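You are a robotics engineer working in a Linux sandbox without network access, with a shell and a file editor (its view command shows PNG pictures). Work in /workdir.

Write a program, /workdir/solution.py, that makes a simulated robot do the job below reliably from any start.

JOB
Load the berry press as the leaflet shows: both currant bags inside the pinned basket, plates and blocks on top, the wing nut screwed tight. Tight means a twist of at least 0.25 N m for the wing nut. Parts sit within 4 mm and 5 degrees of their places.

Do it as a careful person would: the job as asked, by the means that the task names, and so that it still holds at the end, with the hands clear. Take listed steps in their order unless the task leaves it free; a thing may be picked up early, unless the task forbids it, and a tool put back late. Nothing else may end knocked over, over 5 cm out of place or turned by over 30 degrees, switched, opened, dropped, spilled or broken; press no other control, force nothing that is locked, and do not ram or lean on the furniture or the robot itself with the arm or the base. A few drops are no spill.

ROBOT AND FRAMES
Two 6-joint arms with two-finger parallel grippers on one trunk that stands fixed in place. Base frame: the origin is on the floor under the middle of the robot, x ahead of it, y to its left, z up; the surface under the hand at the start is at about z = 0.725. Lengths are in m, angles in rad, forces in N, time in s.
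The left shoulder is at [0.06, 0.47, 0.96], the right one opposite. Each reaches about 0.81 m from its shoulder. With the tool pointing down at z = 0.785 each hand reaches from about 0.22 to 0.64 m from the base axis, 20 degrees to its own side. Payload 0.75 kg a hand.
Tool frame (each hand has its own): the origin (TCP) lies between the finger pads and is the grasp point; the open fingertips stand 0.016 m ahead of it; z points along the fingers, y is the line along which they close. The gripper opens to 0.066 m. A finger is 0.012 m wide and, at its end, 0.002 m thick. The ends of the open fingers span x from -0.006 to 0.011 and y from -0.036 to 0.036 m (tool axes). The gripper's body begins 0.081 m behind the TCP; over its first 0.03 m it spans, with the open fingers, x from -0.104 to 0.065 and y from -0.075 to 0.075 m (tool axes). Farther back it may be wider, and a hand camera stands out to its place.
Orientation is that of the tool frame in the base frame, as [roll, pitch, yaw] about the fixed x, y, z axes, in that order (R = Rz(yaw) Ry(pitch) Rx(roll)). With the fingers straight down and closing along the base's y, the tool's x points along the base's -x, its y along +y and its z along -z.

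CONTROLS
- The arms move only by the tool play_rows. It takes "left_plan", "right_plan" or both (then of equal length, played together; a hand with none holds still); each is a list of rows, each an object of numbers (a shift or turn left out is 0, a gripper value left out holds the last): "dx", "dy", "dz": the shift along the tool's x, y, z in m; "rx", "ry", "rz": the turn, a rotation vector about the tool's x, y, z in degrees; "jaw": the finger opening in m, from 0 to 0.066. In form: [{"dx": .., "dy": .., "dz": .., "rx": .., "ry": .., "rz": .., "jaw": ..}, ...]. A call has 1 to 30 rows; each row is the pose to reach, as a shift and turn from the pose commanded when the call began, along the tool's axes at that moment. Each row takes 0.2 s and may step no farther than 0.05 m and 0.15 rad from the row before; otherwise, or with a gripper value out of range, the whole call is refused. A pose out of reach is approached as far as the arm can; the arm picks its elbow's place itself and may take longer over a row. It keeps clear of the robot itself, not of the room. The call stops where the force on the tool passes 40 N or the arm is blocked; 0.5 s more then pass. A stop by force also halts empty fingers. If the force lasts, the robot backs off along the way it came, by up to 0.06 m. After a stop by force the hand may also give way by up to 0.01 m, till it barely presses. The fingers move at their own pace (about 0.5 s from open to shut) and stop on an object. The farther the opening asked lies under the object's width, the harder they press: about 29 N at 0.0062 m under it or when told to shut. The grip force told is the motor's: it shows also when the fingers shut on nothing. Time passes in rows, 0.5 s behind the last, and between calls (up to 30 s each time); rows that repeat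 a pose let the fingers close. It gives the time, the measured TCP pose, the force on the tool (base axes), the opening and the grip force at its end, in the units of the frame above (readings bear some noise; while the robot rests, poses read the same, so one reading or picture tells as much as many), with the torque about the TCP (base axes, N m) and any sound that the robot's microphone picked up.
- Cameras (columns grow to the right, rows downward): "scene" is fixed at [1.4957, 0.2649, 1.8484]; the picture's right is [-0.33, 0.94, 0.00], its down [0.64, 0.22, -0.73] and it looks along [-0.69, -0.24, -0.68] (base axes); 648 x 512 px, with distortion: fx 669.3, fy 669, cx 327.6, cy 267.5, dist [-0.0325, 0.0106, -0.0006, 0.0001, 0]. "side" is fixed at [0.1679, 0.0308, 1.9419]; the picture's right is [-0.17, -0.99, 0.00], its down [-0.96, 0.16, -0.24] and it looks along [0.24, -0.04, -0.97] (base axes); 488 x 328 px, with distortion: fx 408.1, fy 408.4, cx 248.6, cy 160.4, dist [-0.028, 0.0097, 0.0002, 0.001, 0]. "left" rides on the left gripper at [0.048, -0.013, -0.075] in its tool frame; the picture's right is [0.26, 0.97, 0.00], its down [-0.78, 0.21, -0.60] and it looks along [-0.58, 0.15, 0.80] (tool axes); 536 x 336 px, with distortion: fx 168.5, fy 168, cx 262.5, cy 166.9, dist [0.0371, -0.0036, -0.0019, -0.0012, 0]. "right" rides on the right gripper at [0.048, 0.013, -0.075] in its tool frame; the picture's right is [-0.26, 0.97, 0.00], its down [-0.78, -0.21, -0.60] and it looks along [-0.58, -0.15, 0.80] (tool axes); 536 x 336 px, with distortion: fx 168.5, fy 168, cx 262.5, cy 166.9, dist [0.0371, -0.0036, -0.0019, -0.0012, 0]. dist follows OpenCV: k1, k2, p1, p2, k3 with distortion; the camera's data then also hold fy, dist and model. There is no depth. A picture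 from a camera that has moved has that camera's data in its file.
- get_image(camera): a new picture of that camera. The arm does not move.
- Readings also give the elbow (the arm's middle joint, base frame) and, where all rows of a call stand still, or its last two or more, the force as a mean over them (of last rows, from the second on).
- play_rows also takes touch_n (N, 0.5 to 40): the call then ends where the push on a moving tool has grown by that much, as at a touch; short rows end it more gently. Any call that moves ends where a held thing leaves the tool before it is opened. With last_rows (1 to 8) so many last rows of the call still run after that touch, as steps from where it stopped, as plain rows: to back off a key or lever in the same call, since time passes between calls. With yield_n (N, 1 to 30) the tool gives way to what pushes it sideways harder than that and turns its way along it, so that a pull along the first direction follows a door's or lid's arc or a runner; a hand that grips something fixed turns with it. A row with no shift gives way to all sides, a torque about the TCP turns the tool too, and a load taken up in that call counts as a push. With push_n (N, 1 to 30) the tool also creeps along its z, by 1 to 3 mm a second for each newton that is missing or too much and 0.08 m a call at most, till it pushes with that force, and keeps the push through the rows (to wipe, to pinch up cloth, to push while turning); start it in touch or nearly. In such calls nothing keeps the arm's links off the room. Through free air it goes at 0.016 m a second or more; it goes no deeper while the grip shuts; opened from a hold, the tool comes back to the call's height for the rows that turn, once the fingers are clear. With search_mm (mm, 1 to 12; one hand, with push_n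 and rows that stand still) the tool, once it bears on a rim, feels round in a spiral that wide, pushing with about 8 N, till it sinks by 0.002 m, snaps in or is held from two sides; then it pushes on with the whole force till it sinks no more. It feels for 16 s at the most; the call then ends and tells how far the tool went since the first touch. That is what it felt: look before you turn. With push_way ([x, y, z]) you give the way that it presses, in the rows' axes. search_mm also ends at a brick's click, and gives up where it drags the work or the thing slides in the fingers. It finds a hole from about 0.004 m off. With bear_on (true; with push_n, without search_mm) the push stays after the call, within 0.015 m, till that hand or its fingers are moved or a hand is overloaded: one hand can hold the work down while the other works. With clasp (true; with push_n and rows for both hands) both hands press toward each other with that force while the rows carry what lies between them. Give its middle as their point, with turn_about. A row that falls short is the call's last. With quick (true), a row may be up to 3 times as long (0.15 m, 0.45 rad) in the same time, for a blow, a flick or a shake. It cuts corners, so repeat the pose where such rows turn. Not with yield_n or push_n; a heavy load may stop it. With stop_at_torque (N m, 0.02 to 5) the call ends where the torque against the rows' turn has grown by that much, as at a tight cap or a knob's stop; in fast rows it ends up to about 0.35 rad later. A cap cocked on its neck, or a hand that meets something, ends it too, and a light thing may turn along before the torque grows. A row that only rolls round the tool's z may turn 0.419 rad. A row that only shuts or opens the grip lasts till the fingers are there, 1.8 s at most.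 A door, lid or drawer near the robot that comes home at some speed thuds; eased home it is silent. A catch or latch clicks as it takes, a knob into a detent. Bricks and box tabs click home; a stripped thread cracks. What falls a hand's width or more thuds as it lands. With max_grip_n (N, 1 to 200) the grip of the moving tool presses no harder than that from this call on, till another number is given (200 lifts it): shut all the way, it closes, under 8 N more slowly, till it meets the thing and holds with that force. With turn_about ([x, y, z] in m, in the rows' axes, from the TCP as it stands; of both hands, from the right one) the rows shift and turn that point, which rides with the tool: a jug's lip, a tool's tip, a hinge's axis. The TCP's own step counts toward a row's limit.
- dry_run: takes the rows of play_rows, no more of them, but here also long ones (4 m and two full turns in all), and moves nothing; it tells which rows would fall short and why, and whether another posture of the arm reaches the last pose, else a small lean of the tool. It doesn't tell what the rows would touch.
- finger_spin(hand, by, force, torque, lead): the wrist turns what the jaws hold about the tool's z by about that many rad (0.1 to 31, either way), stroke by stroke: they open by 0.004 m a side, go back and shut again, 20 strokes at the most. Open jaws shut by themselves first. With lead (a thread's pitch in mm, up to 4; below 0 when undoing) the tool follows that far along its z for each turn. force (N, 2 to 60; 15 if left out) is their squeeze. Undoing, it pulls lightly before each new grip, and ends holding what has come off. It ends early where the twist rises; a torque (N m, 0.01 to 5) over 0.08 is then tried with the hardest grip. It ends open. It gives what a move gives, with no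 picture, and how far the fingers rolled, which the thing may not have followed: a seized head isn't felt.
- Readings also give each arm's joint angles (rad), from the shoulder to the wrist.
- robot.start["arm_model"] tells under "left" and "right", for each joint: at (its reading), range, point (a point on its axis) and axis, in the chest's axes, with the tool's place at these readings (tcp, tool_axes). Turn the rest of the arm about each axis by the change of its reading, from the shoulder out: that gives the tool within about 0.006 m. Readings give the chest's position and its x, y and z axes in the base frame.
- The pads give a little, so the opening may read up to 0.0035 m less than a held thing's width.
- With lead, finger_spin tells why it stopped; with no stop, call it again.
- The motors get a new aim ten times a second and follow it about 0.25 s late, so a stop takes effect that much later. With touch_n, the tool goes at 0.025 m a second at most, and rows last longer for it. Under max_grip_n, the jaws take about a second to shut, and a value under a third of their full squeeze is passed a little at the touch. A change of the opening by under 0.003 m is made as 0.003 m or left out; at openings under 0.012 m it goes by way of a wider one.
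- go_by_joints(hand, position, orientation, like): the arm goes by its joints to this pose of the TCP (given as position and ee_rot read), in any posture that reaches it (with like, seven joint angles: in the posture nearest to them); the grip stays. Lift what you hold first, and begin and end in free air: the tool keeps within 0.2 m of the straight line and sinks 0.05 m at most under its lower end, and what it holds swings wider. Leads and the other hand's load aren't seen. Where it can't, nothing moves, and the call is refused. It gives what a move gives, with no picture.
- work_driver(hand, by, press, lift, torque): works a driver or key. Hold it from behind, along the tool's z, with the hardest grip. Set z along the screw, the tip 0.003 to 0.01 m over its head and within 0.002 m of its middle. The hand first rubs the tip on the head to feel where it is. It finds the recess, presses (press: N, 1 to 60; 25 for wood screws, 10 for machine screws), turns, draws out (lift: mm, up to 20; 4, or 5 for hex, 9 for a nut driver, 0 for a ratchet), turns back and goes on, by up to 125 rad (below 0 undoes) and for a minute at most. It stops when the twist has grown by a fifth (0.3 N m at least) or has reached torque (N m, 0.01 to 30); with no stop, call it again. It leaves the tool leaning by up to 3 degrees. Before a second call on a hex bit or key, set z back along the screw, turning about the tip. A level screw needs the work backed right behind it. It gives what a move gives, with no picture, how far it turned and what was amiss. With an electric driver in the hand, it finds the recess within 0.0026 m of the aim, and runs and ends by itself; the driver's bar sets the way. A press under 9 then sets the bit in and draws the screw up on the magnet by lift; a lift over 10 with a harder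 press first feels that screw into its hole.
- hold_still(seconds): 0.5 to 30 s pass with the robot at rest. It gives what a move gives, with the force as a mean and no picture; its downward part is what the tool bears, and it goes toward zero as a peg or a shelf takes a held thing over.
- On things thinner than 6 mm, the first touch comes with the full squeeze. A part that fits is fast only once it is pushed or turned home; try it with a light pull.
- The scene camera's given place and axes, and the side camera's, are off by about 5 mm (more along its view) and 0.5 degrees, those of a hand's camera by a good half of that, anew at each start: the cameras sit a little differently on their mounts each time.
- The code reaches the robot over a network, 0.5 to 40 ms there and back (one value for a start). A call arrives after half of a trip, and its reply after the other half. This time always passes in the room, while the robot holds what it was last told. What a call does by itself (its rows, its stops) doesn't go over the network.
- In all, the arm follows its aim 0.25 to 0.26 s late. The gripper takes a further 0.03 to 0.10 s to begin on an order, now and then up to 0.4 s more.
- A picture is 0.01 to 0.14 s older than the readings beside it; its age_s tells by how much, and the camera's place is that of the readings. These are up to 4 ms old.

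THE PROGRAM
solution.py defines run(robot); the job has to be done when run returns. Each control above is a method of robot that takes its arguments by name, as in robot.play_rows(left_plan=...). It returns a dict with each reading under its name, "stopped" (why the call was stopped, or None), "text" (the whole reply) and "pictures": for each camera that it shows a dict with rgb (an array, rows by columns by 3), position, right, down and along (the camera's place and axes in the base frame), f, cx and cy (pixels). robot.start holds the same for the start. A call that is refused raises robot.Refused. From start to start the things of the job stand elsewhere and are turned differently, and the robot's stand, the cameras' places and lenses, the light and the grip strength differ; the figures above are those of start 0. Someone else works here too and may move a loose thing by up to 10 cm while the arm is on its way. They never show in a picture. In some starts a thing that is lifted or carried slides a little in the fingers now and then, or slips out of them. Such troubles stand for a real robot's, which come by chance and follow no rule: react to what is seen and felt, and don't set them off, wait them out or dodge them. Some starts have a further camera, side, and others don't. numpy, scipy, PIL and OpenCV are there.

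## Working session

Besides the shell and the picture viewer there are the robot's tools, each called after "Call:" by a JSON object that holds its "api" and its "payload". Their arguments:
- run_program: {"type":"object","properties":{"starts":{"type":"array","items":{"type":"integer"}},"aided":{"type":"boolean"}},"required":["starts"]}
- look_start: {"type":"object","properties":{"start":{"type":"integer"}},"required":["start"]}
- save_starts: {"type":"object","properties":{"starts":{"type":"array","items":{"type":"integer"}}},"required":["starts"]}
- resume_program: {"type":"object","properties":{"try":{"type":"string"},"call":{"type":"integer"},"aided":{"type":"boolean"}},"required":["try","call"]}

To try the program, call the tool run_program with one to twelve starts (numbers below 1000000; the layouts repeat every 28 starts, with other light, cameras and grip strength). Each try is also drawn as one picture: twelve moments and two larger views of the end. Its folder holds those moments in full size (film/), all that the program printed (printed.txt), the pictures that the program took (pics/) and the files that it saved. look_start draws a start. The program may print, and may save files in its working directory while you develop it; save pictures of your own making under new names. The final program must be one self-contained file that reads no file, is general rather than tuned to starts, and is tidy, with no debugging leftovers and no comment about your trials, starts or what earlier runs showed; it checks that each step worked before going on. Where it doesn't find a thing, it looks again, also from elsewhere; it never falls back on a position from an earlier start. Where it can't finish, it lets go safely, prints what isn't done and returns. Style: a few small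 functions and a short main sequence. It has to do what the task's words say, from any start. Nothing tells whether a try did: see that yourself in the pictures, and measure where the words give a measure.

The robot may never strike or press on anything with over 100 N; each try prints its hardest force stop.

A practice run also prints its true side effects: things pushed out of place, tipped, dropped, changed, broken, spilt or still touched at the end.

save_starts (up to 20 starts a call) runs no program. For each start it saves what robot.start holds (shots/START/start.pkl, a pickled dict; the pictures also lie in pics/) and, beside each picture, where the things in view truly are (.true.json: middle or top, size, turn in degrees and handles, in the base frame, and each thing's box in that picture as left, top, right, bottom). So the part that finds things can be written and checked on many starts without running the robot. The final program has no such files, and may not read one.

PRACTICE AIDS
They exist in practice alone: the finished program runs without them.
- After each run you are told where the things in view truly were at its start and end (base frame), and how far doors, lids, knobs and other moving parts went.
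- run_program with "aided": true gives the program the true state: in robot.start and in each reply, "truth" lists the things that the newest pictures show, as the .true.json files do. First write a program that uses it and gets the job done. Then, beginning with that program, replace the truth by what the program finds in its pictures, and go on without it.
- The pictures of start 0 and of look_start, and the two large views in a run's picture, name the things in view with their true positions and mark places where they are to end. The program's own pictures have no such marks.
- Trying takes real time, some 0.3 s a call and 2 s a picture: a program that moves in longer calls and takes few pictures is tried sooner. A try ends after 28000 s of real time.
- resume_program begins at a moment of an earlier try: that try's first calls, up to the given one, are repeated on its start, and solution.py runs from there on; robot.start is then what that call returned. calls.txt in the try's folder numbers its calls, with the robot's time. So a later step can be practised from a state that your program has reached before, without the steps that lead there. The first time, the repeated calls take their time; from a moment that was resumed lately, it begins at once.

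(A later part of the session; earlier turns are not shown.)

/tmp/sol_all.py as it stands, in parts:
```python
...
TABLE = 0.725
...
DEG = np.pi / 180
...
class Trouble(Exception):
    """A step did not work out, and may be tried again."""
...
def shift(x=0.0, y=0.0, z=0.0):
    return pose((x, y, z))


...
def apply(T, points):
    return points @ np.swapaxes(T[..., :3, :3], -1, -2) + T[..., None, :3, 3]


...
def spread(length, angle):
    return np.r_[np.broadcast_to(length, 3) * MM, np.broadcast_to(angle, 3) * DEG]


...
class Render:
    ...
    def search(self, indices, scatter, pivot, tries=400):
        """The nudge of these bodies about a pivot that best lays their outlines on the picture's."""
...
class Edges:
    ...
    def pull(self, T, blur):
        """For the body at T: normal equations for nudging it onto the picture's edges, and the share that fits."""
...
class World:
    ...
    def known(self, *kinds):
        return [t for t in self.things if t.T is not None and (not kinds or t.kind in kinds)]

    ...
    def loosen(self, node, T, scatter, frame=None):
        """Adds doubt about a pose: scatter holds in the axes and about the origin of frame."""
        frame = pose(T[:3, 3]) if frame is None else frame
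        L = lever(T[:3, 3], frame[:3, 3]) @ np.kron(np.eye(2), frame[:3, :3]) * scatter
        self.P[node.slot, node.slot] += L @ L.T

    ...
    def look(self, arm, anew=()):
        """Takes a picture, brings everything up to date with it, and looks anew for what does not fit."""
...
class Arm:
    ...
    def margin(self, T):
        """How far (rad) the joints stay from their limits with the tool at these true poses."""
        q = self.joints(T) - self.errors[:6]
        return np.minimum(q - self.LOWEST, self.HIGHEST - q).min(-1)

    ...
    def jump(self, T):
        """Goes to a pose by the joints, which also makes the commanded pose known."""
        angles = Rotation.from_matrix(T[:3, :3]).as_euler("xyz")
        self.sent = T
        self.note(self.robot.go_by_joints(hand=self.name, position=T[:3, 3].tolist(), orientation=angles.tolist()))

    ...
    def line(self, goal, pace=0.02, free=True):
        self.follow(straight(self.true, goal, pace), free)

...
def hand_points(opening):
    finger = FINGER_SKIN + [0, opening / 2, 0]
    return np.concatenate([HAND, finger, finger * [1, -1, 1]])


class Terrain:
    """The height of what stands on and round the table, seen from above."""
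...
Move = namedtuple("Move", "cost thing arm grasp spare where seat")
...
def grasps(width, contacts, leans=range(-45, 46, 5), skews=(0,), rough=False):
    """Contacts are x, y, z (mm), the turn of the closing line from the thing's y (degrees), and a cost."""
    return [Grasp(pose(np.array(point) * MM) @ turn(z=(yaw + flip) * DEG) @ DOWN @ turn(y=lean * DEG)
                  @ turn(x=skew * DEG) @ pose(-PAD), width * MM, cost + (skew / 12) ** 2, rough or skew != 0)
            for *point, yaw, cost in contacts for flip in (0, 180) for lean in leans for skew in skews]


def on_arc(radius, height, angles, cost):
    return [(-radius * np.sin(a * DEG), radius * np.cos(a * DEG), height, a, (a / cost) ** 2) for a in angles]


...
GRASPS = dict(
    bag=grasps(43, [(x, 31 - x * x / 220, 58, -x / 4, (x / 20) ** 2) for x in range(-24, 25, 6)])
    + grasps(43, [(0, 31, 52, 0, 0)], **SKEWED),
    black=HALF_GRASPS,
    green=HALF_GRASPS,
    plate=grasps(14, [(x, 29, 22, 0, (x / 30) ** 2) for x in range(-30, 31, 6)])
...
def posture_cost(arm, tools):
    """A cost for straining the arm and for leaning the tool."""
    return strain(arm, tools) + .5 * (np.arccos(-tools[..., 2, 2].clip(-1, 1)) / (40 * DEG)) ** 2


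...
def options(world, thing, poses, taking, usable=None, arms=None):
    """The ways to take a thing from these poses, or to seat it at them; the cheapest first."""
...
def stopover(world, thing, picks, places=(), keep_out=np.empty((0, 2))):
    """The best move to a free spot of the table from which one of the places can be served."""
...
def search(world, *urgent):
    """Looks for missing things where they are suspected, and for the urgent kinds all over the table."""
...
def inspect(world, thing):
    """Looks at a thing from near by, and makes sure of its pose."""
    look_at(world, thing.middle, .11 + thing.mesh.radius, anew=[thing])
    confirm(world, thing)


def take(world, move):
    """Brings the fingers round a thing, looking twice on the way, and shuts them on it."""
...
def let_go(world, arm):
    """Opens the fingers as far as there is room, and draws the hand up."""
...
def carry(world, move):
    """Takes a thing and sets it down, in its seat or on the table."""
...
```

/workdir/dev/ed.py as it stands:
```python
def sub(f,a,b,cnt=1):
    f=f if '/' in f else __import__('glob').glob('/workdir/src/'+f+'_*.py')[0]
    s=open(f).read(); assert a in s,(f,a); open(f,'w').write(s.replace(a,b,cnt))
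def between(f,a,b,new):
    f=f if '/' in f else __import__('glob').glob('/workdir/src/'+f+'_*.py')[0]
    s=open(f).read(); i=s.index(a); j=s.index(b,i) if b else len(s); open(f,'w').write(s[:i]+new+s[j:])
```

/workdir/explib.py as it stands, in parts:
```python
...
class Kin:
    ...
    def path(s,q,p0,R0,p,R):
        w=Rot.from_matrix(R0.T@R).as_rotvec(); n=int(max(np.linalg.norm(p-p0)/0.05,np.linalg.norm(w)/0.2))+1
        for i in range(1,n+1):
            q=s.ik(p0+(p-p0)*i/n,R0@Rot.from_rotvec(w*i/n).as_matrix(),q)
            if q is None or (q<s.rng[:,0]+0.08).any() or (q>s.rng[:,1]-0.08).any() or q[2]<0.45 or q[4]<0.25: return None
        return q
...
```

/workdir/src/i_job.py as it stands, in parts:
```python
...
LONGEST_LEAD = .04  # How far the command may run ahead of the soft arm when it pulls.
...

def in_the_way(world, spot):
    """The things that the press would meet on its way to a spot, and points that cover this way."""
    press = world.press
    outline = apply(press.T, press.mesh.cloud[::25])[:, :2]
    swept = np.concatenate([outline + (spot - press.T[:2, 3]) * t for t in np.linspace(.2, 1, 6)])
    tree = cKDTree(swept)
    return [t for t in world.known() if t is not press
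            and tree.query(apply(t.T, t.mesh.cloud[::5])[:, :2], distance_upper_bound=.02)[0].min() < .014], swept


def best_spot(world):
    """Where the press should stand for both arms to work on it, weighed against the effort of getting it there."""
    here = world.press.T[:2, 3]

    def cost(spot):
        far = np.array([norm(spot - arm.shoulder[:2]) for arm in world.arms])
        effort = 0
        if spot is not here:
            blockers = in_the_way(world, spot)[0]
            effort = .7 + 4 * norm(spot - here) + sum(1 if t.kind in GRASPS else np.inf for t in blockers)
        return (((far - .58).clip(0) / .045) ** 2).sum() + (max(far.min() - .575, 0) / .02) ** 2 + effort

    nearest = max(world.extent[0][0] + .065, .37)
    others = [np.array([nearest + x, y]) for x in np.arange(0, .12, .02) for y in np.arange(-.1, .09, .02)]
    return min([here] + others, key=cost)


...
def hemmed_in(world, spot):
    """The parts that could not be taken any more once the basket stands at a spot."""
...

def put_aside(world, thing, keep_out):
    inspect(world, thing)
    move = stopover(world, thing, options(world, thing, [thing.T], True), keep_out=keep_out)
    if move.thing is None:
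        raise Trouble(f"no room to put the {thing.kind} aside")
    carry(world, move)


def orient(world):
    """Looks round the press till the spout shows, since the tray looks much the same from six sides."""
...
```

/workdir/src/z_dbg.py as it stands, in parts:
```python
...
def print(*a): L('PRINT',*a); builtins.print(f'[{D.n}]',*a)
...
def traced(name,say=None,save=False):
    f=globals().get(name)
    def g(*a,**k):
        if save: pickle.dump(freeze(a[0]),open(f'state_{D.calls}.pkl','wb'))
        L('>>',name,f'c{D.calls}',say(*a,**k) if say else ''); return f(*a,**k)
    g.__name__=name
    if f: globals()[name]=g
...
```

View /workdir/runs/039_start285/film.png

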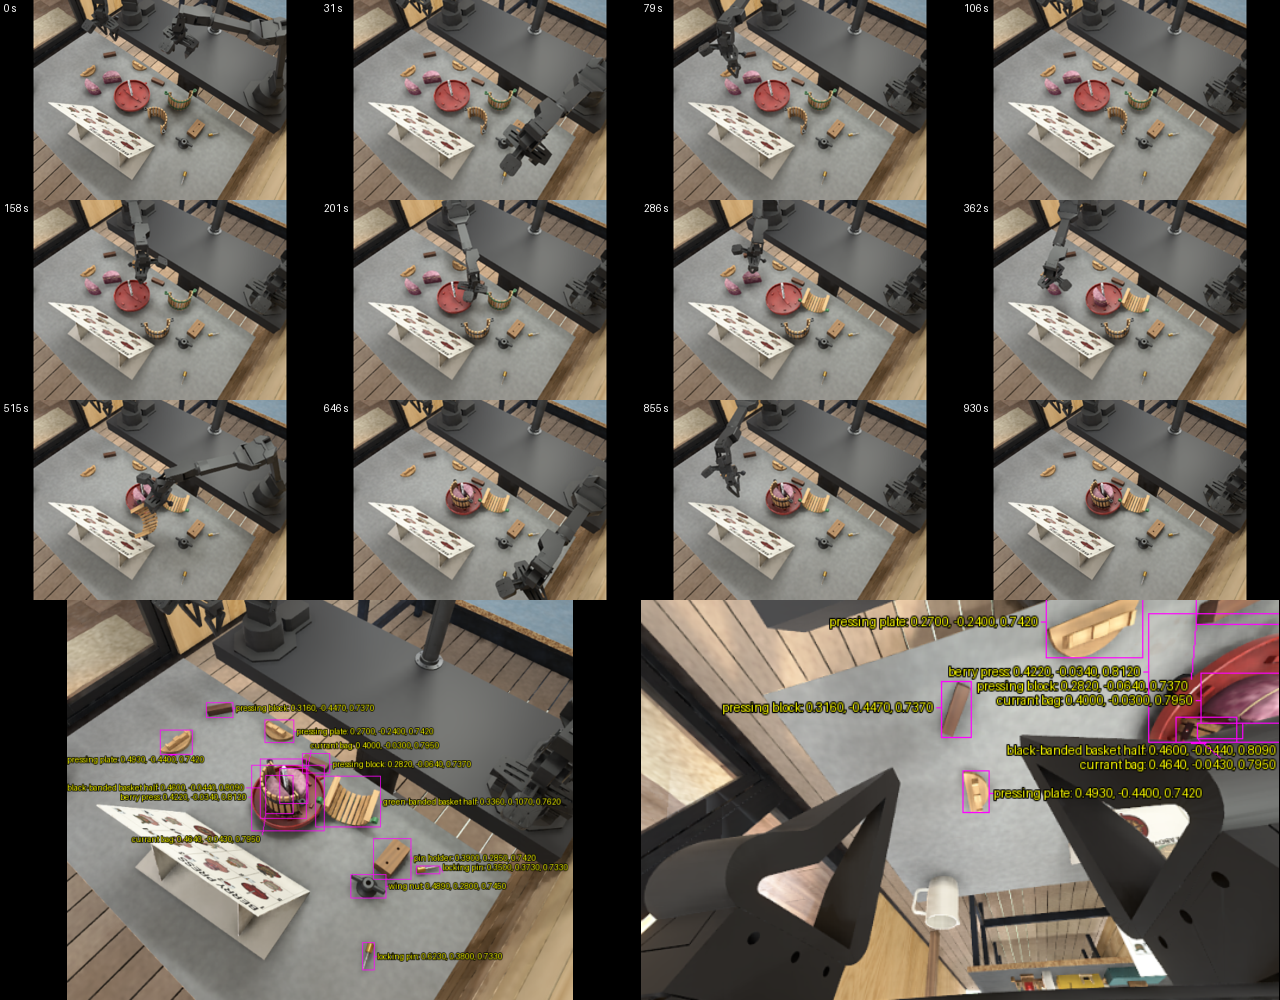

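```bash
cd /workdir; ls runs/039_start285 runs/039_start285/pics | head -20; ls runs/039_start285/pics | wc -l; grep -n -i "left the tool\|force on" runs/039_start285/calls.txt | cut -c1-250; head -5 runs/039_start285/calls.txt | cut -c1-300; cat src/y_truth.py src/z_dbg.py mk.sh dev/rep.py
```

```text
runs/039_start285:
calls.txt
film
film.png
pics
printed.txt
solution.py

runs/039_start285/pics:
000_left.json
000_left.png
000_right.json
000_right.png
000_scene.json
000_scene.png
000_side.json
000_side.png
005_left.json
005_left.png
008_left.json
312
1 2.0 s go_by_joints
2 3.2 s go_by_joints
3 8.6 s play_rows
4 8.6 s get_image
5 15.2 s play_rows


NAME={'berry press':'press','black-banded basket half':'black','green-banded basket half':'green','currant bag':'bag','pressing plate':'plate','pressing block':'block','locking pin':'pin','wing nut':'nut','pin holder':'holder','leaflet':'leaflet'}
def true_pose(t):
    k=NAME[t['name']]; yaw=t['yaw']*DEG
    if k=='pin': return flat(*t['centre'][:2],yaw,t['centre'][2])@turn(x=t.get('tilt',0)*DEG)@shift(z=-.031)
    if k=='leaflet': return flat(*t['centre'][:2],yaw+np.pi/2)@shift(x=-.094)
    return flat(*t['centre'][:2],yaw,t['centre'][2]-t['size'][2]/2)@shift(y=-dict(press=-.0095,black=.027,green=.027,plate=.031,bag=.0315).get(k,0))
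def true_things(truth):
    if isinstance(truth,dict): truth=truth.get('things',[])
    return [(NAME[t['name']],true_pose(t),t) for t in truth if t['name'] in NAME]
def overlay(view,bodies,z=2,want=None):
    im=cv2.resize((view.rgb[...,::-1]*120).clip(0,255).astype('u1'),None,fx=z,fy=z,interpolation=cv2.INTER_CUBIC)
    r=Render(view,bodies)
    for k in (range(len(bodies)) if want is None else want):
        for u in r.edges(k,3).uv: cv2.circle(im,tuple(int(x) for x in (u+.5)*z),1 if z>2.5 else 0,(0,255,0),-1)
    return im


# ================= development harness (not part of the final program)
import pickle, os, time, json, traceback, builtins
np.set_printoptions(suppress=True,precision=2,linewidth=200)
class D: calls=0; n=0; truth=None; pic=None; t0=time.time(); log=None
def L(*a):
    D.log=D.log or open('log.txt','a'); builtins.print(*a,file=D.log,flush=True)
def print(*a): L('PRINT',*a); builtins.print(f'[{D.n}]',*a)
class Spy:
    def __init__(s,r): s.r=r; s.start=r.start; s.Refused=r.Refused
    def __getattr__(s,k):
        f=getattr(s.r,k)
        def g(**kw):
            o=f(**kw); D.calls+=1
            if k=='get_image': D.truth=o.get('truth'); D.pic=o['pictures'][kw['camera']]
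            elif o.get('stopped'): L('STOP',k,o['stopped'])
            if k=='play_rows': builtins.print(D.calls,D.n,*[np.round(o[h+'_wrist_force']).astype(int) for h in('left','right') if h+'_plan' in kw],file=open('forces.txt','a'))
            if k!='get_image' and any(w in o.get('text','').lower() for w in('thud','click','crack','sound')): L('SOUND',[l for l in o['text'].split('\n') if any(w in l.lower() for w in('thud','click','crack','sound'))])
            return o
        return g
def f6(e): return '('+' '.join(f'{x:.1f}' for x in e/spread(1,1))+')'
def terr(t):
    c=[gap(t.T,P) for k,P,_ in true_things(D.truth or []) if k==t.kind]
    return min(c,key=lambda e:norm(e[:3])) if c else None
_look=World.look
def look(self,arm,anew=()):
    pre=dict(state=freeze(self),arm=arm.name,anew=[self.things.index(t) for t in anew])
    v=_look(self,arm,anew); D.n+=1; os.makedirs('dbg',exist_ok=True)
    pre.update(pic=D.pic,truth=D.truth); pickle.dump(pre,open(f'dbg/{D.n:03d}.pkl','wb'))
    cv2.imwrite(f'dbg/{D.n:03d}.jpg',overlay(v,self.bodies(arm,self.known()),2)[:620])
    s=' '.join(f"{'*' if t is arm.load else ''}{t.kind[:3]}:{t.fit:.2f}" for t in self.known() if t.fit is not None and (t.clear or t is arm.load or norm((t.middle-arm.true[:3,3])[:2])<.08))
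    L(f'{D.n:3d} c{D.calls} {time.time()-D.t0:.0f}s {arm.name[0]}',((arm.true[:3,3]-[0,0,TABLE])*1000).round().astype(int),f'w{arm.width*1000:.1f}',s,
      *(['hand',f6(gap(arm.in_hand,D.hand0))] if arm.load and hasattr(D,'hand0') else []),*(['goal',f6(gap(arm.load.T,D.goal(0)))] if arm.load and getattr(D,'goal',None) else []))
    return v
World.look=look
def freeze(w):
    return dict(P=w.P.copy(),hints=[tuple(h) for h in w.hints],extent=w.extent,placed={k:w.things.index(t) for k,t in w.placed.items()},calls=D.calls,n=D.n,
      things=[{k:copy(v) for k,v in vars(t).items() if k!='mesh'} for t in w.things],
      arms=[{k:(w.things.index(v) if k=='load' and v else copy(v)) for k,v in vars(a).items() if k not in('robot','reply')} for a in w.arms])
def thaw(w,s):
    w.P,w.extent,w.hints=s['P'],s['extent'],[Hint(*h) for h in s['hints']]; w.placed={k:w.things[i] for k,i in s['placed'].items()}
    for t,d in zip(w.things,s['things']): vars(t).update(d)
    for a,d in zip(w.arms,s['arms']):
        vars(a).update(d); a.load=None if d['load'] is None else w.things[d['load']]
def traced(name,say=None,save=False):
    f=globals().get(name)
    def g(*a,**k):
        if save: pickle.dump(freeze(a[0]),open(f'state_{D.calls}.pkl','wb'))
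        L('>>',name,f'c{D.calls}',say(*a,**k) if say else ''); return f(*a,**k)
    g.__name__=name
    if f: globals()[name]=g
def say_move(w,m):
    D.hand0=inv(m.grasp.tool); D.goal=None; t=m.thing.T@m.grasp.tool
    return f"{m.thing.kind} {m.arm.name} cost {m.cost:.1f} seat {m.seat and tuple(m.seat[1:])} contact {apply(m.grasp.tool,PAD[None])[0]*1000} toolz {m.grasp.tool[:3,2].round(2).tolist()} spare {m.spare} rough {m.grasp.rough}"
def say_lower(w,a,goal,way): D.goal=goal; return ''
def report(w):
    P=[T for k,T,_ in true_things(D.truth or []) if k=='press']
    return ' '.join(f'{k[0]}{k[1]}:'+(f6(gap(inv(P[0])@min([T for kk,T,_ in true_things(D.truth) if kk==t.kind],key=lambda T:norm((T-t.T)[:3,3])),inv(w.things[0].T)@t.T)) if P and terr(t) is not None else '')+'est'+f6(gap(inv(w.things[0].T)@t.T,np.eye(4))) for k,t in list(w.placed.items())[-1:])
_screw0=screw; traced('gauge_pin'); traced('install',None,True); traced('fetch_press'); traced('orient'); traced('screw',None,True); traced('correction'); traced('take',say_move); traced('lower',say_lower); traced('let_go'); traced('drag',lambda w,s:(s*1000,w.press.T[:2,3]*1000)); traced('recover')
_twist=twist
def twist(arm,nut,yaw,end):
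    f=arm.follow; rec=[]
    def g(*a,**k):
        try: f(*a,**k)
        finally: rec.append('%.0f:%.2f'%(heading(arm.true@DOWN)/DEG,arm.reply[arm.name+'_ft_torque'][2]))
    arm.follow=g
    try: return _twist(arm,nut,yaw,end)
    finally: del arm.follow; L('   TQ',*rec)
_bad=misfit
def misfit(w,kind,side):
    t=w.placed[kind,side]; r=_bad(w,kind,side); P=[T for k,T,_ in true_things(D.truth or []) if k=='press']; tr=[(T,tt) for k,T,tt in true_things(D.truth or []) if k==kind]
    s=''
    if P and tr:
        T,tt=min(tr,key=lambda T:norm(apply(T[0],t.mesh.middle[None])[0]-t.middle)); s='true'+f6(gap(inv(P[0])@T,np.eye(4)))+f" tilt {tt.get('tilt')}"
    L('   seat',kind,side,f'{r:.2f}','est'+f6(gap(inv(w.things[0].T)@t.T,np.eye(4))),s); return r
_orient=orient
def orient(w):
    _orient(w); L('   press',f6(terr(w.press)) if terr(w.press) is not None else '')
_run,_survey=run,survey
RESUME=None
def survey(w):
    if RESUME:
        s=pickle.load(open(RESUME,'rb')); thaw(w,s); D.calls,D.n=s['calls'],s['n']
        for a in w.arms: a.note(w.robot.start) if a.name+'_position' in w.robot.start else None
    else: _survey(w); L('survey',*[t.kind+f6(terr(t)) for t in w.known() if terr(t) is not None])
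    return True
def run(robot):
    try: _run(Spy(robot))
    except Exception: print(traceback.format_exc()[-900:])
    L('END',f'{time.time()-D.t0:.0f}s')
#!/bin/bash
# mk.sh [state.pkl] [extra.py]: development build
cd /workdir; cat src/[a-k]_*.py src/y_truth.py src/z_dbg.py > solution.py
[ -n "$1" ] && echo "RESUME='/workdir/$1'" >> solution.py
[ -n "$2" ] && cat $2 >> solution.py
python -m py_compile solution.py
from lib import *
exec(open('/workdir/src/z_dbg.py').read().split('def freeze')[0].split('_look=World.look')[0].replace("def print(*a)","def _p(*a)"))
exec('def freeze'+open('/workdir/src/z_dbg.py').read().split('def freeze')[1].split('def traced')[0])
class Fake: pass
START=pickle.load(open('/workdir/shots/0/start.pkl','rb'))
def load(run,n):
    """World just before look n; returns W, arm, anew, truth"""
    d=pickle.load(open(f'/workdir/runs/{run}/dbg/{n:03d}.pkl','rb'))
    rb=Fake(); rb.start=START; A=[Arm(rb,h) for h in('left','right')]; W=World(rb,A); thaw(W,d['state'])
    arm=[a for a in A if a.name==d['arm']][0]
    rb.get_image=lambda camera:dict(pictures={camera:d['pic']})
    D.truth=d['truth']
    for a in A:
        if not a.greys and hasattr(a,'grey'): a.greys=list(greys_of(run,a.name))
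    return W,arm,[W.things[i] for i in d['anew']],true_things(d['truth'] or [])
def trace_identify(W,TT):
    ident=W.identify
    def identify(*a):
        f=ident(*a)
        if f.T is not None:
            m=apply(f.T,SHAPES[f.kind].middle[None])[0]; d=min([(norm((apply(P,SHAPES[k].middle[None])[0]-m)[:2]),k) for k,P,_ in TT] or [(0,'')])
            print('   id',f.kind,m[:2].round(3),round(f.score,2),round(f.gain),f.whole,'near',d[1],round(d[0]*1000))
        return f
    W.identify=identify
def crop(view,bodies,centre,radius,z=4):
    part=view.window(centre,radius); return overlay(part,bodies,z)
def chain(run,n0,n1,each):
    """replays looks n0..n1 with the present code; load is set as in the recorded states"""
    W,arm,anew,TT=load(run,n0)
    for n in range(n0,n1+1):
        W2,a2,anew,TT=load(run,n); arm=[a for a in W.arms if a.name==a2.name][0]
        arm.read,arm.width,arm.robot=a2.read,a2.width,a2.robot
        if a2.load and not arm.load:
            arm.load=W.things[W2.things.index(a2.load)]; each('grip',W,arm,a2,TT)
        if not a2.load and arm.load: W.loosen(arm.load,arm.load.T,spread(1.5,2)); arm.load=None
        v=W.look(arm,[W.things[W2.things.index(t)] for t in anew]); each(n,W,arm,v,TT)
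def truth_of(t,TT):
    c=[(T,tt) for k,T,tt in TT if k==t.kind]
    return min(c,key=lambda T:norm((T[0]-t.T)[:3,3])) if c else (None,None)

_G={}
def greys_of(run,name):
    if (run,name) not in _G:
        G=[]
        for n in (range(1,8) if name=='left' else range(8,15)):
            d=pickle.load(open(f'/workdir/runs/{run}/dbg/{n:03d}.pkl','rb')); G.append(View(d['pic'],G).grey)
        _G[run,name]=G*3
    return _G[run,name]
```

```bash
cd /workdir; awk '$2>120 && $2<300' runs/039_start285/calls.txt | tr '\n' ';' | cut -c1-3000; echo; ls runs/039_start285/pics/*.png | sed 's/.*\///' | tr '\n' ' ' | cut -c1-1500; cat mont.py
```

```text
47 120.9 s play_rows;48 122.2 s play_rows;49 123.7 s play_rows;50 124.4 s go_by_joints;51 124.5 s get_image;52 131.6 s play_rows;53 133.6 s play_rows;54 133.6 s get_image;55 135.4 s play_rows;56 135.5 s get_image;57 136.9 s play_rows;58 138.6 s play_rows;59 138.6 s get_image;60 144.6 s play_rows;61 150.0 s play_rows;62 150.0 s get_image;63 158.0 s play_rows;64 163.3 s play_rows;65 163.4 s get_image;66 165.0 s play_rows;67 165.1 s get_image;68 166.4 s play_rows;69 167.8 s play_rows;70 169.3 s play_rows;71 169.3 s get_image;72 171.5 s play_rows;73 171.5 s get_image;74 173.6 s play_rows;75 174.3 s go_by_joints;76 175.9 s play_rows;77 177.6 s play_rows;78 184.3 s play_rows;79 189.8 s play_rows;80 189.9 s get_image;81 194.9 s play_rows;82 194.9 s get_image;83 196.6 s play_rows;84 196.6 s get_image;85 198.0 s play_rows;86 199.4 s play_rows;87 201.1 s play_rows;88 201.1 s get_image;89 203.3 s play_rows;90 203.4 s get_image;91 205.6 s play_rows;92 206.4 s go_by_joints;93 208.1 s play_rows;94 209.9 s play_rows;95 213.9 s play_rows;96 214.0 s get_image;97 220.6 s play_rows;98 227.2 s play_rows;99 228.7 s play_rows;100 228.8 s get_image;101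 230.4 s play_rows;102 230.4 s get_image;103 231.8 s play_rows;104 233.2 s play_rows;105 234.7 s play_rows;106 234.7 s get_image;107 236.5 s play_rows;108 236.5 s get_image;109 237.4 s go_by_joints;110 238.7 s play_rows;111 240.5 s play_rows;112 247.2 s play_rows;113 249.1 s play_rows;114 254.9 s play_rows;115 254.9 s get_image;116 261.6 s play_rows;117 268.4 s play_rows;118 268.4 s get_image;119 275.7 s play_rows;120 280.0 s play_rows;121 280.0 s get_image;122 286.4 s play_rows;123 286.4 s get_image;124 288.0 s play_rows;125 288.0 s get_image;126 289.4 s play_rows;127 290.8 s play_rows;128 292.3 s play_rows;129 292.3 s get_image;130 299.4 s play_rows;

000_left.png 000_right.png 000_scene.png 000_side.png 005_left.png 008_left.png 011_left.png 013_left.png 016_left.png 018_left.png 021_left.png 026_right.png 028_right.png 031_right.png 033_right.png 036_right.png 038_right.png 041_right.png 045_left.png 049_right.png 052_right.png 056_left.png 059_left.png 061_left.png 067_left.png 071_left.png 073_left.png 077_left.png 081_right.png 085_right.png 087_right.png 092_right.png 094_right.png 103_right.png 105_right.png 107_right.png 112_right.png 114_right.png 121_right.png 126_left.png 128_left.png 132_left.png 134_left.png 143_right.png 147_left.png 150_right.png 153_right.png 155_right.png 159_right.png 163_right.png 165_right.png 167_right.png 169_right.png 171_right.png 173_right.png 175_right.png 178_right.png 182_right.png 185_right.png 189_left.png 192_right.png 195_right.png 197_right.png 207_right.png 210_right.png 213_left.png 217_right.png 219_right.png 222_right.png 224_right.png 230_right.png 233_right.png 235_right.png 237_right.png 239_right.png 241_right.png 244_right.png 248_right.png 251_right.png 254_left.png 257_left.png 260_left.png 262_left.png 267_left.png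 272_left.png 274_left.png 276_left.png 278_left.png 280_left.png 282_left.png 284_left.png 287_left.png 291_left.png 293_left.png 295_left.png 297_left.png 299_left.png 301_left.png 304_left.png 306_left.png 308_left.png 310_left.png 312_left.png 314_left.png 317_left.png 319_left.png 321_left.png 323_left.png 325_left.png 327_left.png 330_left.png 33
import sys,cv2,numpy as np
def mont(files,out,cols,scale=1.0,label=True):
    ims=[cv2.imread(f) if isinstance(f,str) else f for f in files]
    ims=[cv2.resize(i,None,fx=scale,fy=scale,interpolation=cv2.INTER_CUBIC if scale>1 else cv2.INTER_AREA) for i in ims]
    h=max(i.shape[0] for i in ims);w=max(i.shape[1] for i in ims)
    rows=(len(ims)+cols-1)//cols
    M=np.zeros((rows*h,cols*w,3),np.uint8)
    for k,i in enumerate(ims):
        r,c=divmod(k,cols);M[r*h:r*h+i.shape[0],c*w:c*w+i.shape[1]]=i
        if label and isinstance(files[k],str): cv2.putText(M,files[k][-34:],(c*w+3,r*h+12),0,0.4,(0,255,255),1)
    cv2.imwrite(out,M)
if __name__=='__main__':
    mont(sys.argv[4:],sys.argv[1],int(sys.argv[2]),float(sys.argv[3]))
```

```bash
cd /workdir; p=runs/039_start285/pics; python mont.py v/a.png 3 0.9 $p/081_right.png $p/094_right.png $p/103_right.png $p/105_right.png $p/107_right.png $p/112_right.png $p/114_right.png $p/121_right.png $p/126_left.png $p/128_left.png $p/132_left.png $p/134_left.png
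```

```text
(no output)
```

View /workdir/v/a.png

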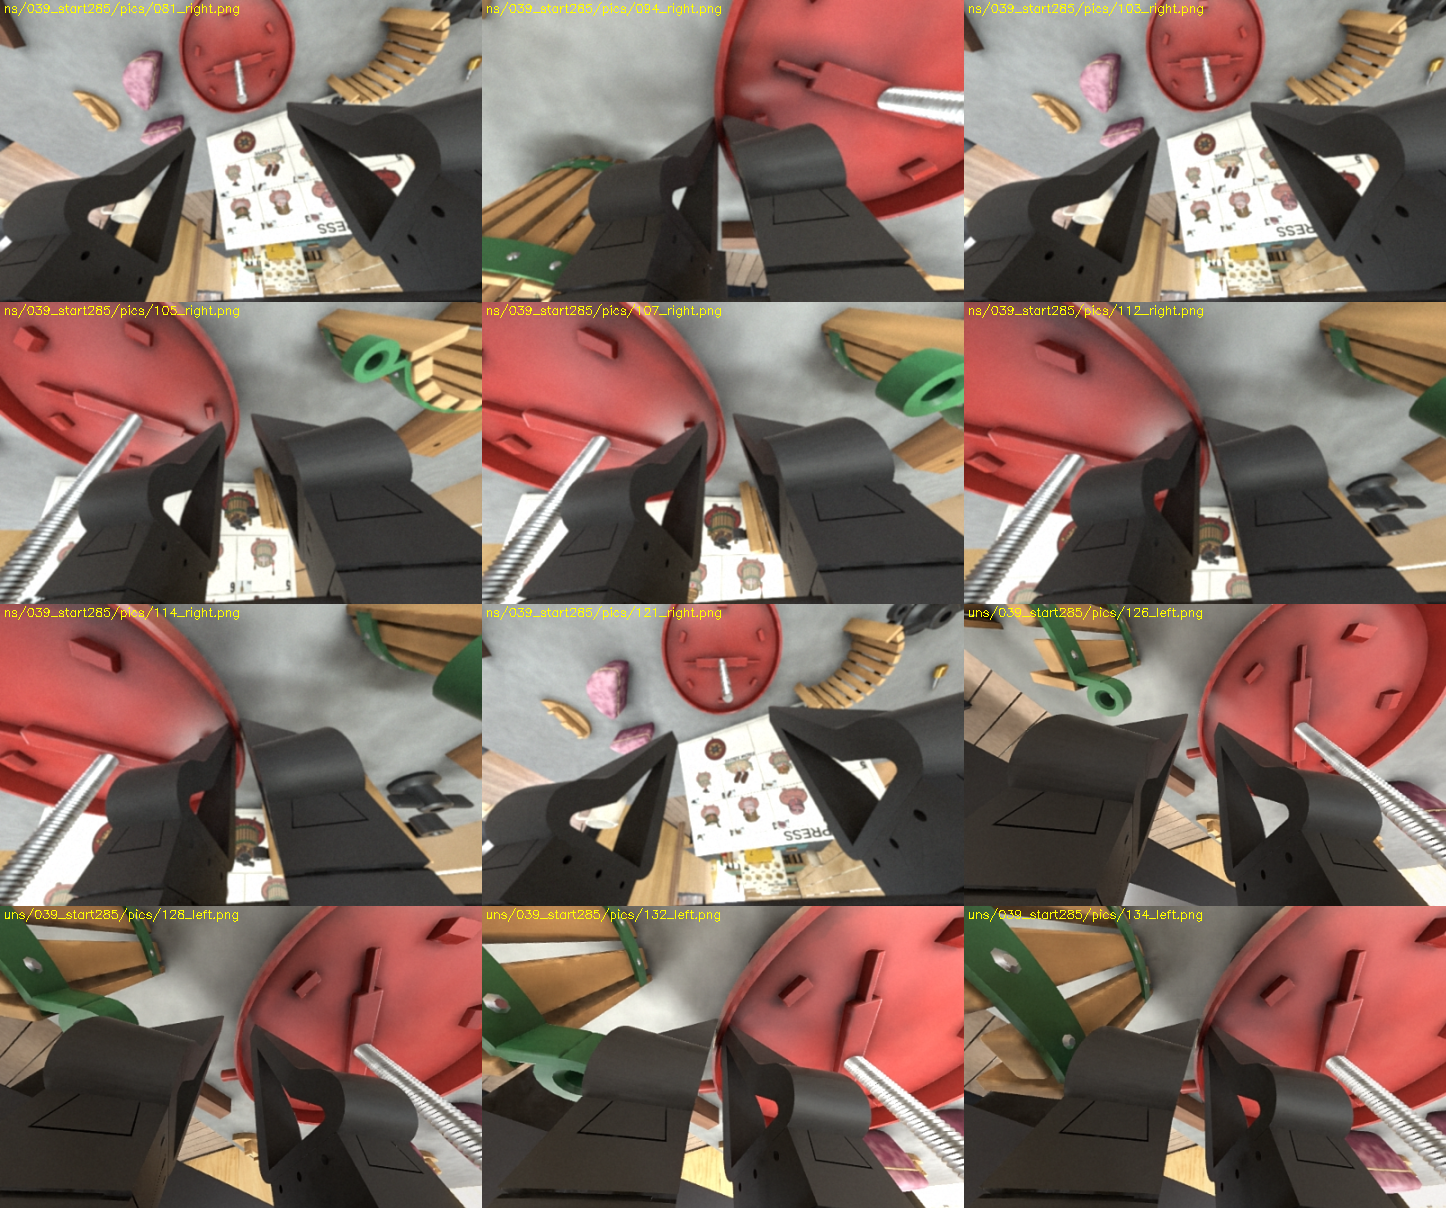

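```bash
cd /workdir; cat > dev/dragf.py <<'E'
import sys,glob,re,numpy as np
for r in sorted(sum([glob.glob(f'runs/{p}*') for p in sys.argv[1:]],[])):
    try: L=open(r+'/log.txt').read().split('\n'); F=[l.replace('[',' ').replace(']',' ').split() for l in open(r+'/forces.txt')]
    except FileNotFoundError: continue
    F={int(f[0]):np.array(f[2:5],float) for f in F if len(f)>=5}
    for i,l in enumerate(L):
        if l.startswith('>> drag'):
            c0=int(re.search(r'c(\d+)',l).group(1)); tk=L[i+1]
            j=next(k for k in range(i+1,len(L)) if L[k].startswith(('>> let_go','>> recover')))
            c1=int(re.search(r'c(\d+)',L[j]).group(1))
            f=np.array([F[c] for c in range(c0,c1+1) if c in F]); nums=re.findall(r'-?\d+\.?\d*',l.split('(',1)[1])
            n=np.array(nums,float); stop=[x for x in L[i:j] if x.startswith('STOP')]
            print(r[5:],tk.split()[4],'from',n[2:].round(),'by',(n[:2]-n[2:]).round(),'F',np.linalg.norm(f,axis=1).round().astype(int)[4:].tolist(),f[np.linalg.norm(f,axis=1).argmax()],'STOP'*len(stop))
E
python dev/dragf.py 037 038 032 | cut -c1-190
```

```text
032_start226 right from [ 563. -108.] by [-193.   48.] F [28, 24, 23, 23, 24, 20, 16, 16, 22, 21, 19] [24. 13. -8.] 
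032_start227 left from [459. -50.] by [-69.  50.] F [14, 10, 28, 26, 26, 26] [ 18. -21.  -6.] 
032_start228 right from [ 549. -110.] by [-159.  110.] F [23, 24, 20, 17, 20, 28, 26, 24, 27, 27, 26] [  2. -27.   5.] 
032_start228 left from [465. -55.] by [-75.  55.] F [5, 16, 31, 30, 28, 23, 26] [ 19. -24.  -6.] 
032_start229 right from [ 458. -102.] by [-68.  42.] F [20, 20, 17, 21, 23, 28] [ 10. -25.   8.] 
032_start230 right from [ 454. -110.] by [-84.  50.] F [20, 21, 17, 21, 21, 24, 24, 24] [ 14. -18.   8.] 
032_start231 left from [457. -19.] by [-67.  19.] F [11, 29, 24, 25, 18] [ 21. -19.  -7.] 
032_start232 right from [527. -38.] by [-137.   18.] F [29, 25, 22, 23, 21, 19, 19, 29, 25] [24. 15. -8.] 
032_start233 right from [541. -50.] by [-111.   30.] F [27, 24, 23, 22, 18, 18, 23, 26] [22. 14. -5.] 
032_start234 left from [539.  18.] by [-149.  -18.] F [33, 24, 28, 25, 24, 24, 24, 25, 24, 19] [ 27. -18.  -6.] 
032_start235 right from [543. -19.] by [-153.   19.] F [29, 21, 23, 22, 19, 20, 22, 24, 21] [24. 16. -5.] 
032_start236 right from [496. -40.] by [-106.   20.] F [17, 31, 27, 23, 23, 19, 22, 23] [24. 18. -6.] 
032_start237 left from [457. -32.] by [-67.  32.] F [2, 10, 27, 25, 24, 20, 22] [ 17. -19.  -8.] 
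037_start250 right from [492. -58.] by [-102.   58.] F [20, 24, 20, 19, 26, 28, 27, 24, 22, 24] [  7. -27.   5.] 
037_start251 right from [ 411. -132.] by [-41. 112.] F [8, 30, 36, 33, 34, 34, 32, 22, 22] [ -8. -33.  12.] 
037_start252 right from [ 559. -102.] by [-132.   82.] F [26, 26, 20, 19, 22, 21, 25, 27, 27, 27, 20, 22] [  3. -27.   3.] 
037_start253 right from [ 493. -162.] by [-123.  122.] F [19, 24, 24, 26, 26, 25, 27, 27, 28, 27, 30, 26] [  9. -28.   7.] 
037_start253 left from [404. -61.] by [-34.  21.] F [4, 12, 28, 28] [ 17. -22.  -6.] 
037_start254 right from [ 562. -108.] by [-192.   48.] F [29, 25, 22, 23, 24, 20, 18, 16, 22, 22, 23] [25. 13. -6.] 
037_start254 left from [377. -70.] by [-7. 30.] F [4, 26, 23] [ 10. -23.  -7.] 
037_start255 left from [459. -50.] by [-69.  50.] F [4, 12, 29, 27, 26, 24, 24] [ 19. -21.  -7.] 
037_start256 right from [ 548. -110.] by [-158.  110.] F [25, 24, 21, 15, 23, 26, 26, 26, 28, 29, 28, 27, 28, 31] [  6. -30.   5.] 
037_start256 left from [452. -43.] by [-62.  43.] F [3, 9, 30, 28, 26, 25] [ 19. -22.  -9.] 
037_start257 right from [ 458. -103.] by [-28.  63.] F [] [-10. -13.  -1.] 
037_start257 right from [ 520. -130.] by [-90.  90.] F [20, 22, 25, 31, 25, 34, 32, 31, 23, 30, 28] [ -1. -33.  10.] 
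037_start257 right from [489. -88.] by [-59.  48.] F [17, 20, 21, 24, 31, 30, 31, 14] [  1. -30.   8.] 
037_start258 right from [ 454. -110.] by [-84.  50.] F [19, 13, 20, 22, 17, 20] [  8. -20.   4.] 
037_start259 right from [459. -19.] by [-49.  -1.] F [27, 27, 24, 21] [ 20.  15. -11.] 
037_start260 right from [526. -39.] by [-136.   19.] F [29, 24, 25, 24, 21, 19, 18, 24, 27] [23. 15. -8.] 
037_start261 right from [606.   6.] by [-196.  -46.] F [29, 25, 26, 26, 24, 23, 23, 22, 21, 18, 16] [22. 18. -7.] 
038_start262 left from [539.  19.] by [-149.  -19.] F [32, 31, 26, 21, 22, 23, 20, 20, 23, 21] [ 24. -20.  -6.] 
038_start263 right from [542. -19.] by [-152.   19.] F [29, 26, 24, 18, 23, 21, 20, 25, 26, 28, 26, 30, 25] [  8. -28.   8.] 
038_start264 right from [496. -41.] by [-106.   21.] F [12, 29, 28, 24, 25, 23, 21, 31] [  3. -29.   9.] 
038_start265 left from [456. -32.] by [-66.  32.] F [3, 11, 28, 23, 25, 20, 21] [ 18. -20.  -7.] 
038_start266 left from [572.  22.] by [-177.  -22.] F [27, 21, 27, 24, 22, 18, 18, 21, 23, 24, 30, 28, 31] [12. 27. 10.] 
038_start267 right from [577. -78.] by [-121.   18.] F [7, 30, 26, 25, 25, 24, 16, 22, 26] [25. 16. -7.] 
038_start268 left from [575.  34.] by [-185.  -34.] F [28, 19, 20, 24, 19, 19, 16, 20, 23, 24, 28, 25, 21] [ 7. 26.  9.] 
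038_start269 left from [ 410. -101.] by [-40.  61.] F [4, 6, 30, 27, 25, 26] [ 17. -24.  -5.] 
038_start271 right from [571.   4.] by [-181.   -4.] F [10, 8, 27, 20, 26, 20, 23, 16, 16, 19, 22, 22, 25] [22. 15. -6.] 
038_start272 left from [504.  -8.] by [-114.    8.] F [10, 10, 31, 27, 26, 24, 21, 17, 22] [ 23. -19.  -8.] 
038_start274 right from [444. -88.] by [-74.  48.] F [18, 17, 20, 25, 25, 25] [  8. -24.   2.] 
```

```bash
cd /workdir; cat dev/ed.py dev/lib.py; ls dev; cat lg.py | head -30; grep -n "half" runs/029_start201/printed.txt runs/030_start201/printed.txt | head; tail -3 runs/030_start201/log.txt | cut -c1-200
```

```text
def sub(f,a,b,cnt=1):
    f=f if '/' in f else __import__('glob').glob('/workdir/src/'+f+'_*.py')[0]
    s=open(f).read(); assert a in s,(f,a); open(f,'w').write(s.replace(a,b,cnt))
def between(f,a,b,new):
    f=f if '/' in f else __import__('glob').glob('/workdir/src/'+f+'_*.py')[0]
    s=open(f).read(); i=s.index(a); j=s.index(b,i) if b else len(s); open(f,'w').write(s[:i]+new+s[j:])
import sys,os,pickle,glob,time,json
sys.path[:0]=['/workdir','/workdir/dev']
_src=''.join(open(f).read() for f in sorted(glob.glob('/workdir/src/[a-k]_*.py')))
open('/tmp/sol_all.py','w').write(_src)
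exec(compile(_src,'/tmp/sol_all.py','exec'))
exec(open('/workdir/src/y_truth.py').read())
from mont import mont
np.set_printoptions(suppress=True,precision=2,linewidth=170)
def layout(s):
    import tr
    TT=[(k,T) for k,T,_ in true_things(tr.truth(s%28))]; P=dict(TT)['press']
    if 'leaflet' not in dict(TT): TT.append(('leaflet',flat(P[0,3]+.17,P[1,3]+(.05 if s%28==3 else -.02),0)))
    return TT
def draw_top(TT,label='',extra=(),sc=380):
    im=np.full((int(.66*sc),int(1.26*sc),3),255,'u1'); px=lambda p:(int(.63*sc-p[1]*sc),int(.66*sc-(p[0]-.15)*sc))
    for k,T in TT:
        c=np.array(COLOURS[MATERIALS[SHAPES[k].material[0]]] if k not in('black','green') else COLOURS[k])[::-1]*130
        for p in apply(T,SHAPES[k].cloud[::2]): cv2.circle(im,px(p),0,c.tolist(),-1)
    for a in(1,-1): cv2.circle(im,px((.06,.47*a)),int(.58*sc),(255,150,0),1)
    for p in extra: cv2.circle(im,px(p),int(.1*sc),(0,0,255),1)
    cv2.putText(im,label,(5,20),0,.6,(0,0,0),2); cv2.rectangle(im,(0,0),(im.shape[1]-1,im.shape[0]-1),(0,0,0),1)
    return im
ba.py
ba_finger.py
cols.py
dragf.py
ed.py
endnut.py
err.py
errs.pkl
fin.py
full.py
inhand.py
init_views.py
inst.pkl
lay.py
lib.py
m.py
models0.py
params.json
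plot.py
rep.py
show.py
sr.py
sr2.py
t1.py
t2.py
t3.py
t_bias.py
t_det.py
t_err.py
t_err2.py
t_green.py
t_lag.py
t_plan.py
t_rel.py
t_route.py
t_seq.py
t_sp.py
t_sp2.py
t_x.py
unused.py
vis0.py
x_probe.py
x_take.py
import pickle,numpy as np,cv2
from mont import mont
def load(run): return pickle.load(open(f'runs/{run}/log.pkl','rb'))
def views(run):
    out=[];last=None
    for n,k,o,cmd,t in load(run):
        if 'left_position' in o: last=o
        if n=='get_image': out.append(dict(cam=k['camera'],pic=o['pictures'][k['camera']],target=o.get('target'),read=last,truth=o.get('truth'),run=run))
    return out
def bgr(v): return v['pic']['rgb'][...,::-1].copy()
   seat block 1 0.43 est(-22.5 0.9 133.8 -0.2 0.1 -1.4) true(-21.7 -2.5 134.5 0.0 0.0 -1.0) tilt 0
>> recover c636 
END 997sgrep: runs/029_start201/printed.txt: No such file or directory
```

View /workdir/runs/029_start201/film.png

```text
The path /workdir/runs/029_start201/film.png does not exist. Please provide a valid path.
```

```bash
cd /workdir; cat > /tmp/e1.py <<'E'
import sys; sys.path.insert(0,'/workdir/dev')
from ed import *
between('i','def drag(world, spot):','def hemmed_in','''def rim_grasp(world, spot):
    """The best way to pinch the tray's rim for a pull to a spot, and the points that the hand passes in that pull."""
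    press, terrain = world.press, Terrain(world, [world.press])
    x, y = inv(press.T)[:2, :2] @ (spot - press.T[:2, 3])
    track, ahead = np.array([press.T @ shift(x * t, y * t) for t in np.linspace(0, 1, 15)]), np.arctan2(-x, y) / DEG
    rim = [(*point, a, ((a - ahead) / 8) ** 2) for *point, a, _ in on_arc(98, 43, ahead + np.arange(-15, 16, 5), 1)]
    picks = options(world, press, [press.T], True, grasps(4, rim, range(-40, 41, 10), (-16, -8, 0, 8, 16)))
    if not picks:
        raise Trouble("the press is out of reach")

    def passed(pick):
        return apply(track @ pick.grasp.tool, hand_points(pick.grasp.width)).reshape(-1, 3)

    def cost(pick):
        return pick.cost + min(posture_cost(pick.arm, track[-1] @ pick.grasp.tool), 5)

    pick = min(sorted(picks, key=cost)[:300], key=lambda o: cost(o) + 3 * (terrain.room(passed(o), .012) < .006))
    return pick, passed(pick)


def drag(world, pick, spot):
    """Pulls the press along the table by its rim, as far toward a spot as the hand gets freely."""
    press, arm = world.press, pick.arm
    take(world, Move(0, press, arm, pick.grasp, pick.spare, None, None))
    goal, arm.load, lead = arm.true, None, 0
    for _ in range(25):
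        start, rest = arm.true, spot - world.press.T[:2, 3]
        step = rest / norm(rest) * min(norm(rest), .02)
        room = Terrain(world, [press]).room(apply(shift(*step) @ start, hand_points(arm.width)), .0075)
        if norm(rest) < .012 or arm.width < .0005 or arm.margin(start) < 0 or room < .002:
            break
        goal[:2, 3] = start[:2, 3] + step * (1 + lead / norm(step))
        arm.line(goal, .01, free=False)
        gained = (arm.true - start)[:2, 3]
        if lead == LONGEST_LEAD and norm(gained) < .003:
            break
        lead, press.T = min(norm((goal - arm.true)[:2, 3]), LONGEST_LEAD), shift(*gained) @ press.T
        world.loosen(press, press.T, spread((4, 4, 0), (0, 0, 5)))
        world.look(arm)
    arm.jump(arm.read)
    press.mishaps.pop()
    let_go(world, arm)


''')
E
python /tmp/e1.py; grep -n "def fetch_press" -A18 src/i_job.py
```

```text
218:def fetch_press(world):
219-    """One step toward having the press where both arms reach it. Tells whether it is there."""
220-    press, = at_hand(world, "press")
221-    inspect(world, press)
222-    spot = best_spot(world)
223-    there = norm(spot - press.T[:2, 3]) < .02
224-    blockers, swept = in_the_way(world, spot)
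225-    blockers = ([] if there else blockers) + hemmed_in(world, spot)
226-    if blockers:
227-        put_aside(world, blockers[0], np.r_[swept, spot + 1.3 * (swept[-len(swept) // 6:] - spot)])
228-    elif there:
229-        orient(world)
230-    else:
231-        drag(world, spot)
232-    return there and not blockers
233-
234-
235-def verify(world):
236-    """Has a last look at the loaded press, and tells what is amiss."""
```

```bash
cd /workdir; cat > /tmp/e1.py <<'E'
import sys; sys.path.insert(0,'/workdir/dev')
from ed import *
between('i','def in_the_way(world, spot):','def best_spot','''def in_the_way(world, points):
    """The things, but for the press, that lie near some points. Points without a height stand for all heights."""
    tree = cKDTree(points)
    return [t for t in world.known() if t.kind != "press"
            and tree.query(apply(t.T, t.mesh.cloud[::3])[:, :tree.m], distance_upper_bound=.02)[0].min() < .014]


def swept(press, spot):
    """Points of the table that the press covers on its way to a spot."""
    outline = apply(press.T, press.mesh.cloud[::25])[:, :2]
    return np.concatenate([outline + (spot - press.T[:2, 3]) * t for t in np.linspace(.2, 1, 6)])


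''')
sub('i','blockers = in_the_way(world, spot)[0]','blockers = in_the_way(world, swept(world.press, spot))')
sub('i','(terrain.room(passed(o), .012) < .006)','(terrain.room(passed(o), .014) < .012)')
between('i','def put_aside(world, thing, keep_out):','def orient','''def put_aside(world, thing, keep_out):
    inspect(world, thing)
    move = stopover(world, thing, options(world, thing, [thing.T], True), keep_out=keep_out)
    if move.thing is None:
        raise Trouble(f"no room to put the {thing.kind} aside")
    carry(world, move)


''')
between('i','    spot = best_spot(world)\n    there','def verify','''    spot = best_spot(world)
    there, ground = norm(spot - press.T[:2, 3]) < .02, swept(press, spot)
    blockers = ([] if there else in_the_way(world, ground)) + hemmed_in(world, spot)
    keep_out = np.r_[ground, spot + 1.3 * (ground[-len(ground) // 6:] - spot)]
    if not there and not blockers:
        pick, passed = rim_grasp(world, spot)
        blockers = [t for t in in_the_way(world, passed) if t.kind in GRASPS]
        keep_out = np.r_[keep_out, passed[passed[:, 2] < TABLE + .11, :2]]
    if blockers:
        put_aside(world, blockers[0], keep_out)
    elif there:
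        orient(world)
    else:
        drag(world, pick, spot)
    return there and not blockers


''')
sub('/workdir/src/z_dbg.py',"traced('drag',lambda w,s:","traced('put_aside',lambda w,t,k:t.kind); traced('drag',lambda w,p,s:")
E
python /tmp/e1.py; grep -n "def hemmed_in" -B2 -A50 src/i_job.py | head -70; cat dev/t_plan.py | head -40
```

```text
191-
192-
193:def hemmed_in(world, spot):
194-    """The parts that could not be taken any more once the basket stands at a spot."""
195-    later, yaw = copy(world), heading(world.press.T)
196-    later.things = press, black, green = [copy(t) for t in world.things if t.kind in ("press", "black", "green")]
197-    press.T, black.T, green.T = flat(*spot, yaw), flat(*spot, yaw, FLOOR), flat(*spot, yaw + np.pi, FLOOR)
198-    return [t for t in world.known("pin", "plate", "block", "nut")
199-            if norm(t.middle[:2] - spot) < .2 and not options(later, t, [t.T], True)]
200-
201-
202-def put_aside(world, thing, keep_out):
203-    inspect(world, thing)
204-    move = stopover(world, thing, options(world, thing, [thing.T], True), keep_out=keep_out)
205-    if move.thing is None:
206-        raise Trouble(f"no room to put the {thing.kind} aside")
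207-    carry(world, move)
208-
209-
210-def orient(world):
211-    """Looks round the press till the spout shows, since the tray looks much the same from six sides."""
212-    for yaw, (x, y), arm in product((0, 1.2), ((-.1, 0), (0, -.1), (0, .1), (.1, 0)), world.arms):
213-        view = look_at(world, world.press.middle + [x, y, 0], .22, [arm], yaw=yaw)
214-        angle = view and world.spout_heading(arm, view)
215-        if angle is not None:
216-            world.put(world.press, flat(*world.press.T[:2, 3], angle), ON_TABLE)
217-            return world.update(arm, view)
218-    raise Trouble("the spout is not to be seen")
219-
220-
221-def fetch_press(world):
222-    """One step toward having the press where both arms reach it. Tells whether it is there."""
223-    press, = at_hand(world, "press")
224-    inspect(world, press)
225-    spot = best_spot(world)
226-    there, ground = norm(spot - press.T[:2, 3]) < .02, swept(press, spot)
227-    blockers = ([] if there else in_the_way(world, ground)) + hemmed_in(world, spot)
228-    keep_out = np.r_[ground, spot + 1.3 * (ground[-len(ground) // 6:] - spot)]
229-    if not there and not blockers:
230-        pick, passed = rim_grasp(world, spot)
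231-        blockers = [t for t in in_the_way(world, passed) if t.kind in GRASPS]
232-        keep_out = np.r_[keep_out, passed[passed[:, 2] < TABLE + .11, :2]]
233-    if blockers:
234-        put_aside(world, blockers[0], keep_out)
235-    elif there:
236-        orient(world)
237-    else:
238-        drag(world, pick, spot)
239-    return there and not blockers
240-
241-
242-def verify(world):
243-    """Has a last look at the loaded press, and tells what is amiss."""
from lib import *
class Fake: pass
rb=Fake(); rb.start=pickle.load(open('runs/014_start0/survey.pkl','rb'))[1]
def make(s):
    W=World(rb,[Arm(rb,h) for h in('left','right')])
    for k,T in layout(s): [t for t in W.missing() if t.kind==k][0].T=T
    pts=np.concatenate([apply(t.T,t.mesh.cloud) for t in W.known() if t.kind!='leaflet'])[:,:2]; W.extent=pts.min(0),pts.max(0)
    return W
def say(o): 
    t=o.where@o.grasp.tool
    return f"{o.arm.name[0]}{o.cost:.1f}{'r' if o.grasp.rough else ''}"
if __name__=='__main__':
  for s in range(28):
    W=make(s); out=[]
    for t in W.known(*GRASPS):
        o=options(W,t,[t.T],True)
        if not o or o[0].cost>1.2: out.append(f"{t.kind}:{say(o[0]) if o else 'NONE'}@{t.middle[:2]}")
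    if out: print(s,*out)
```

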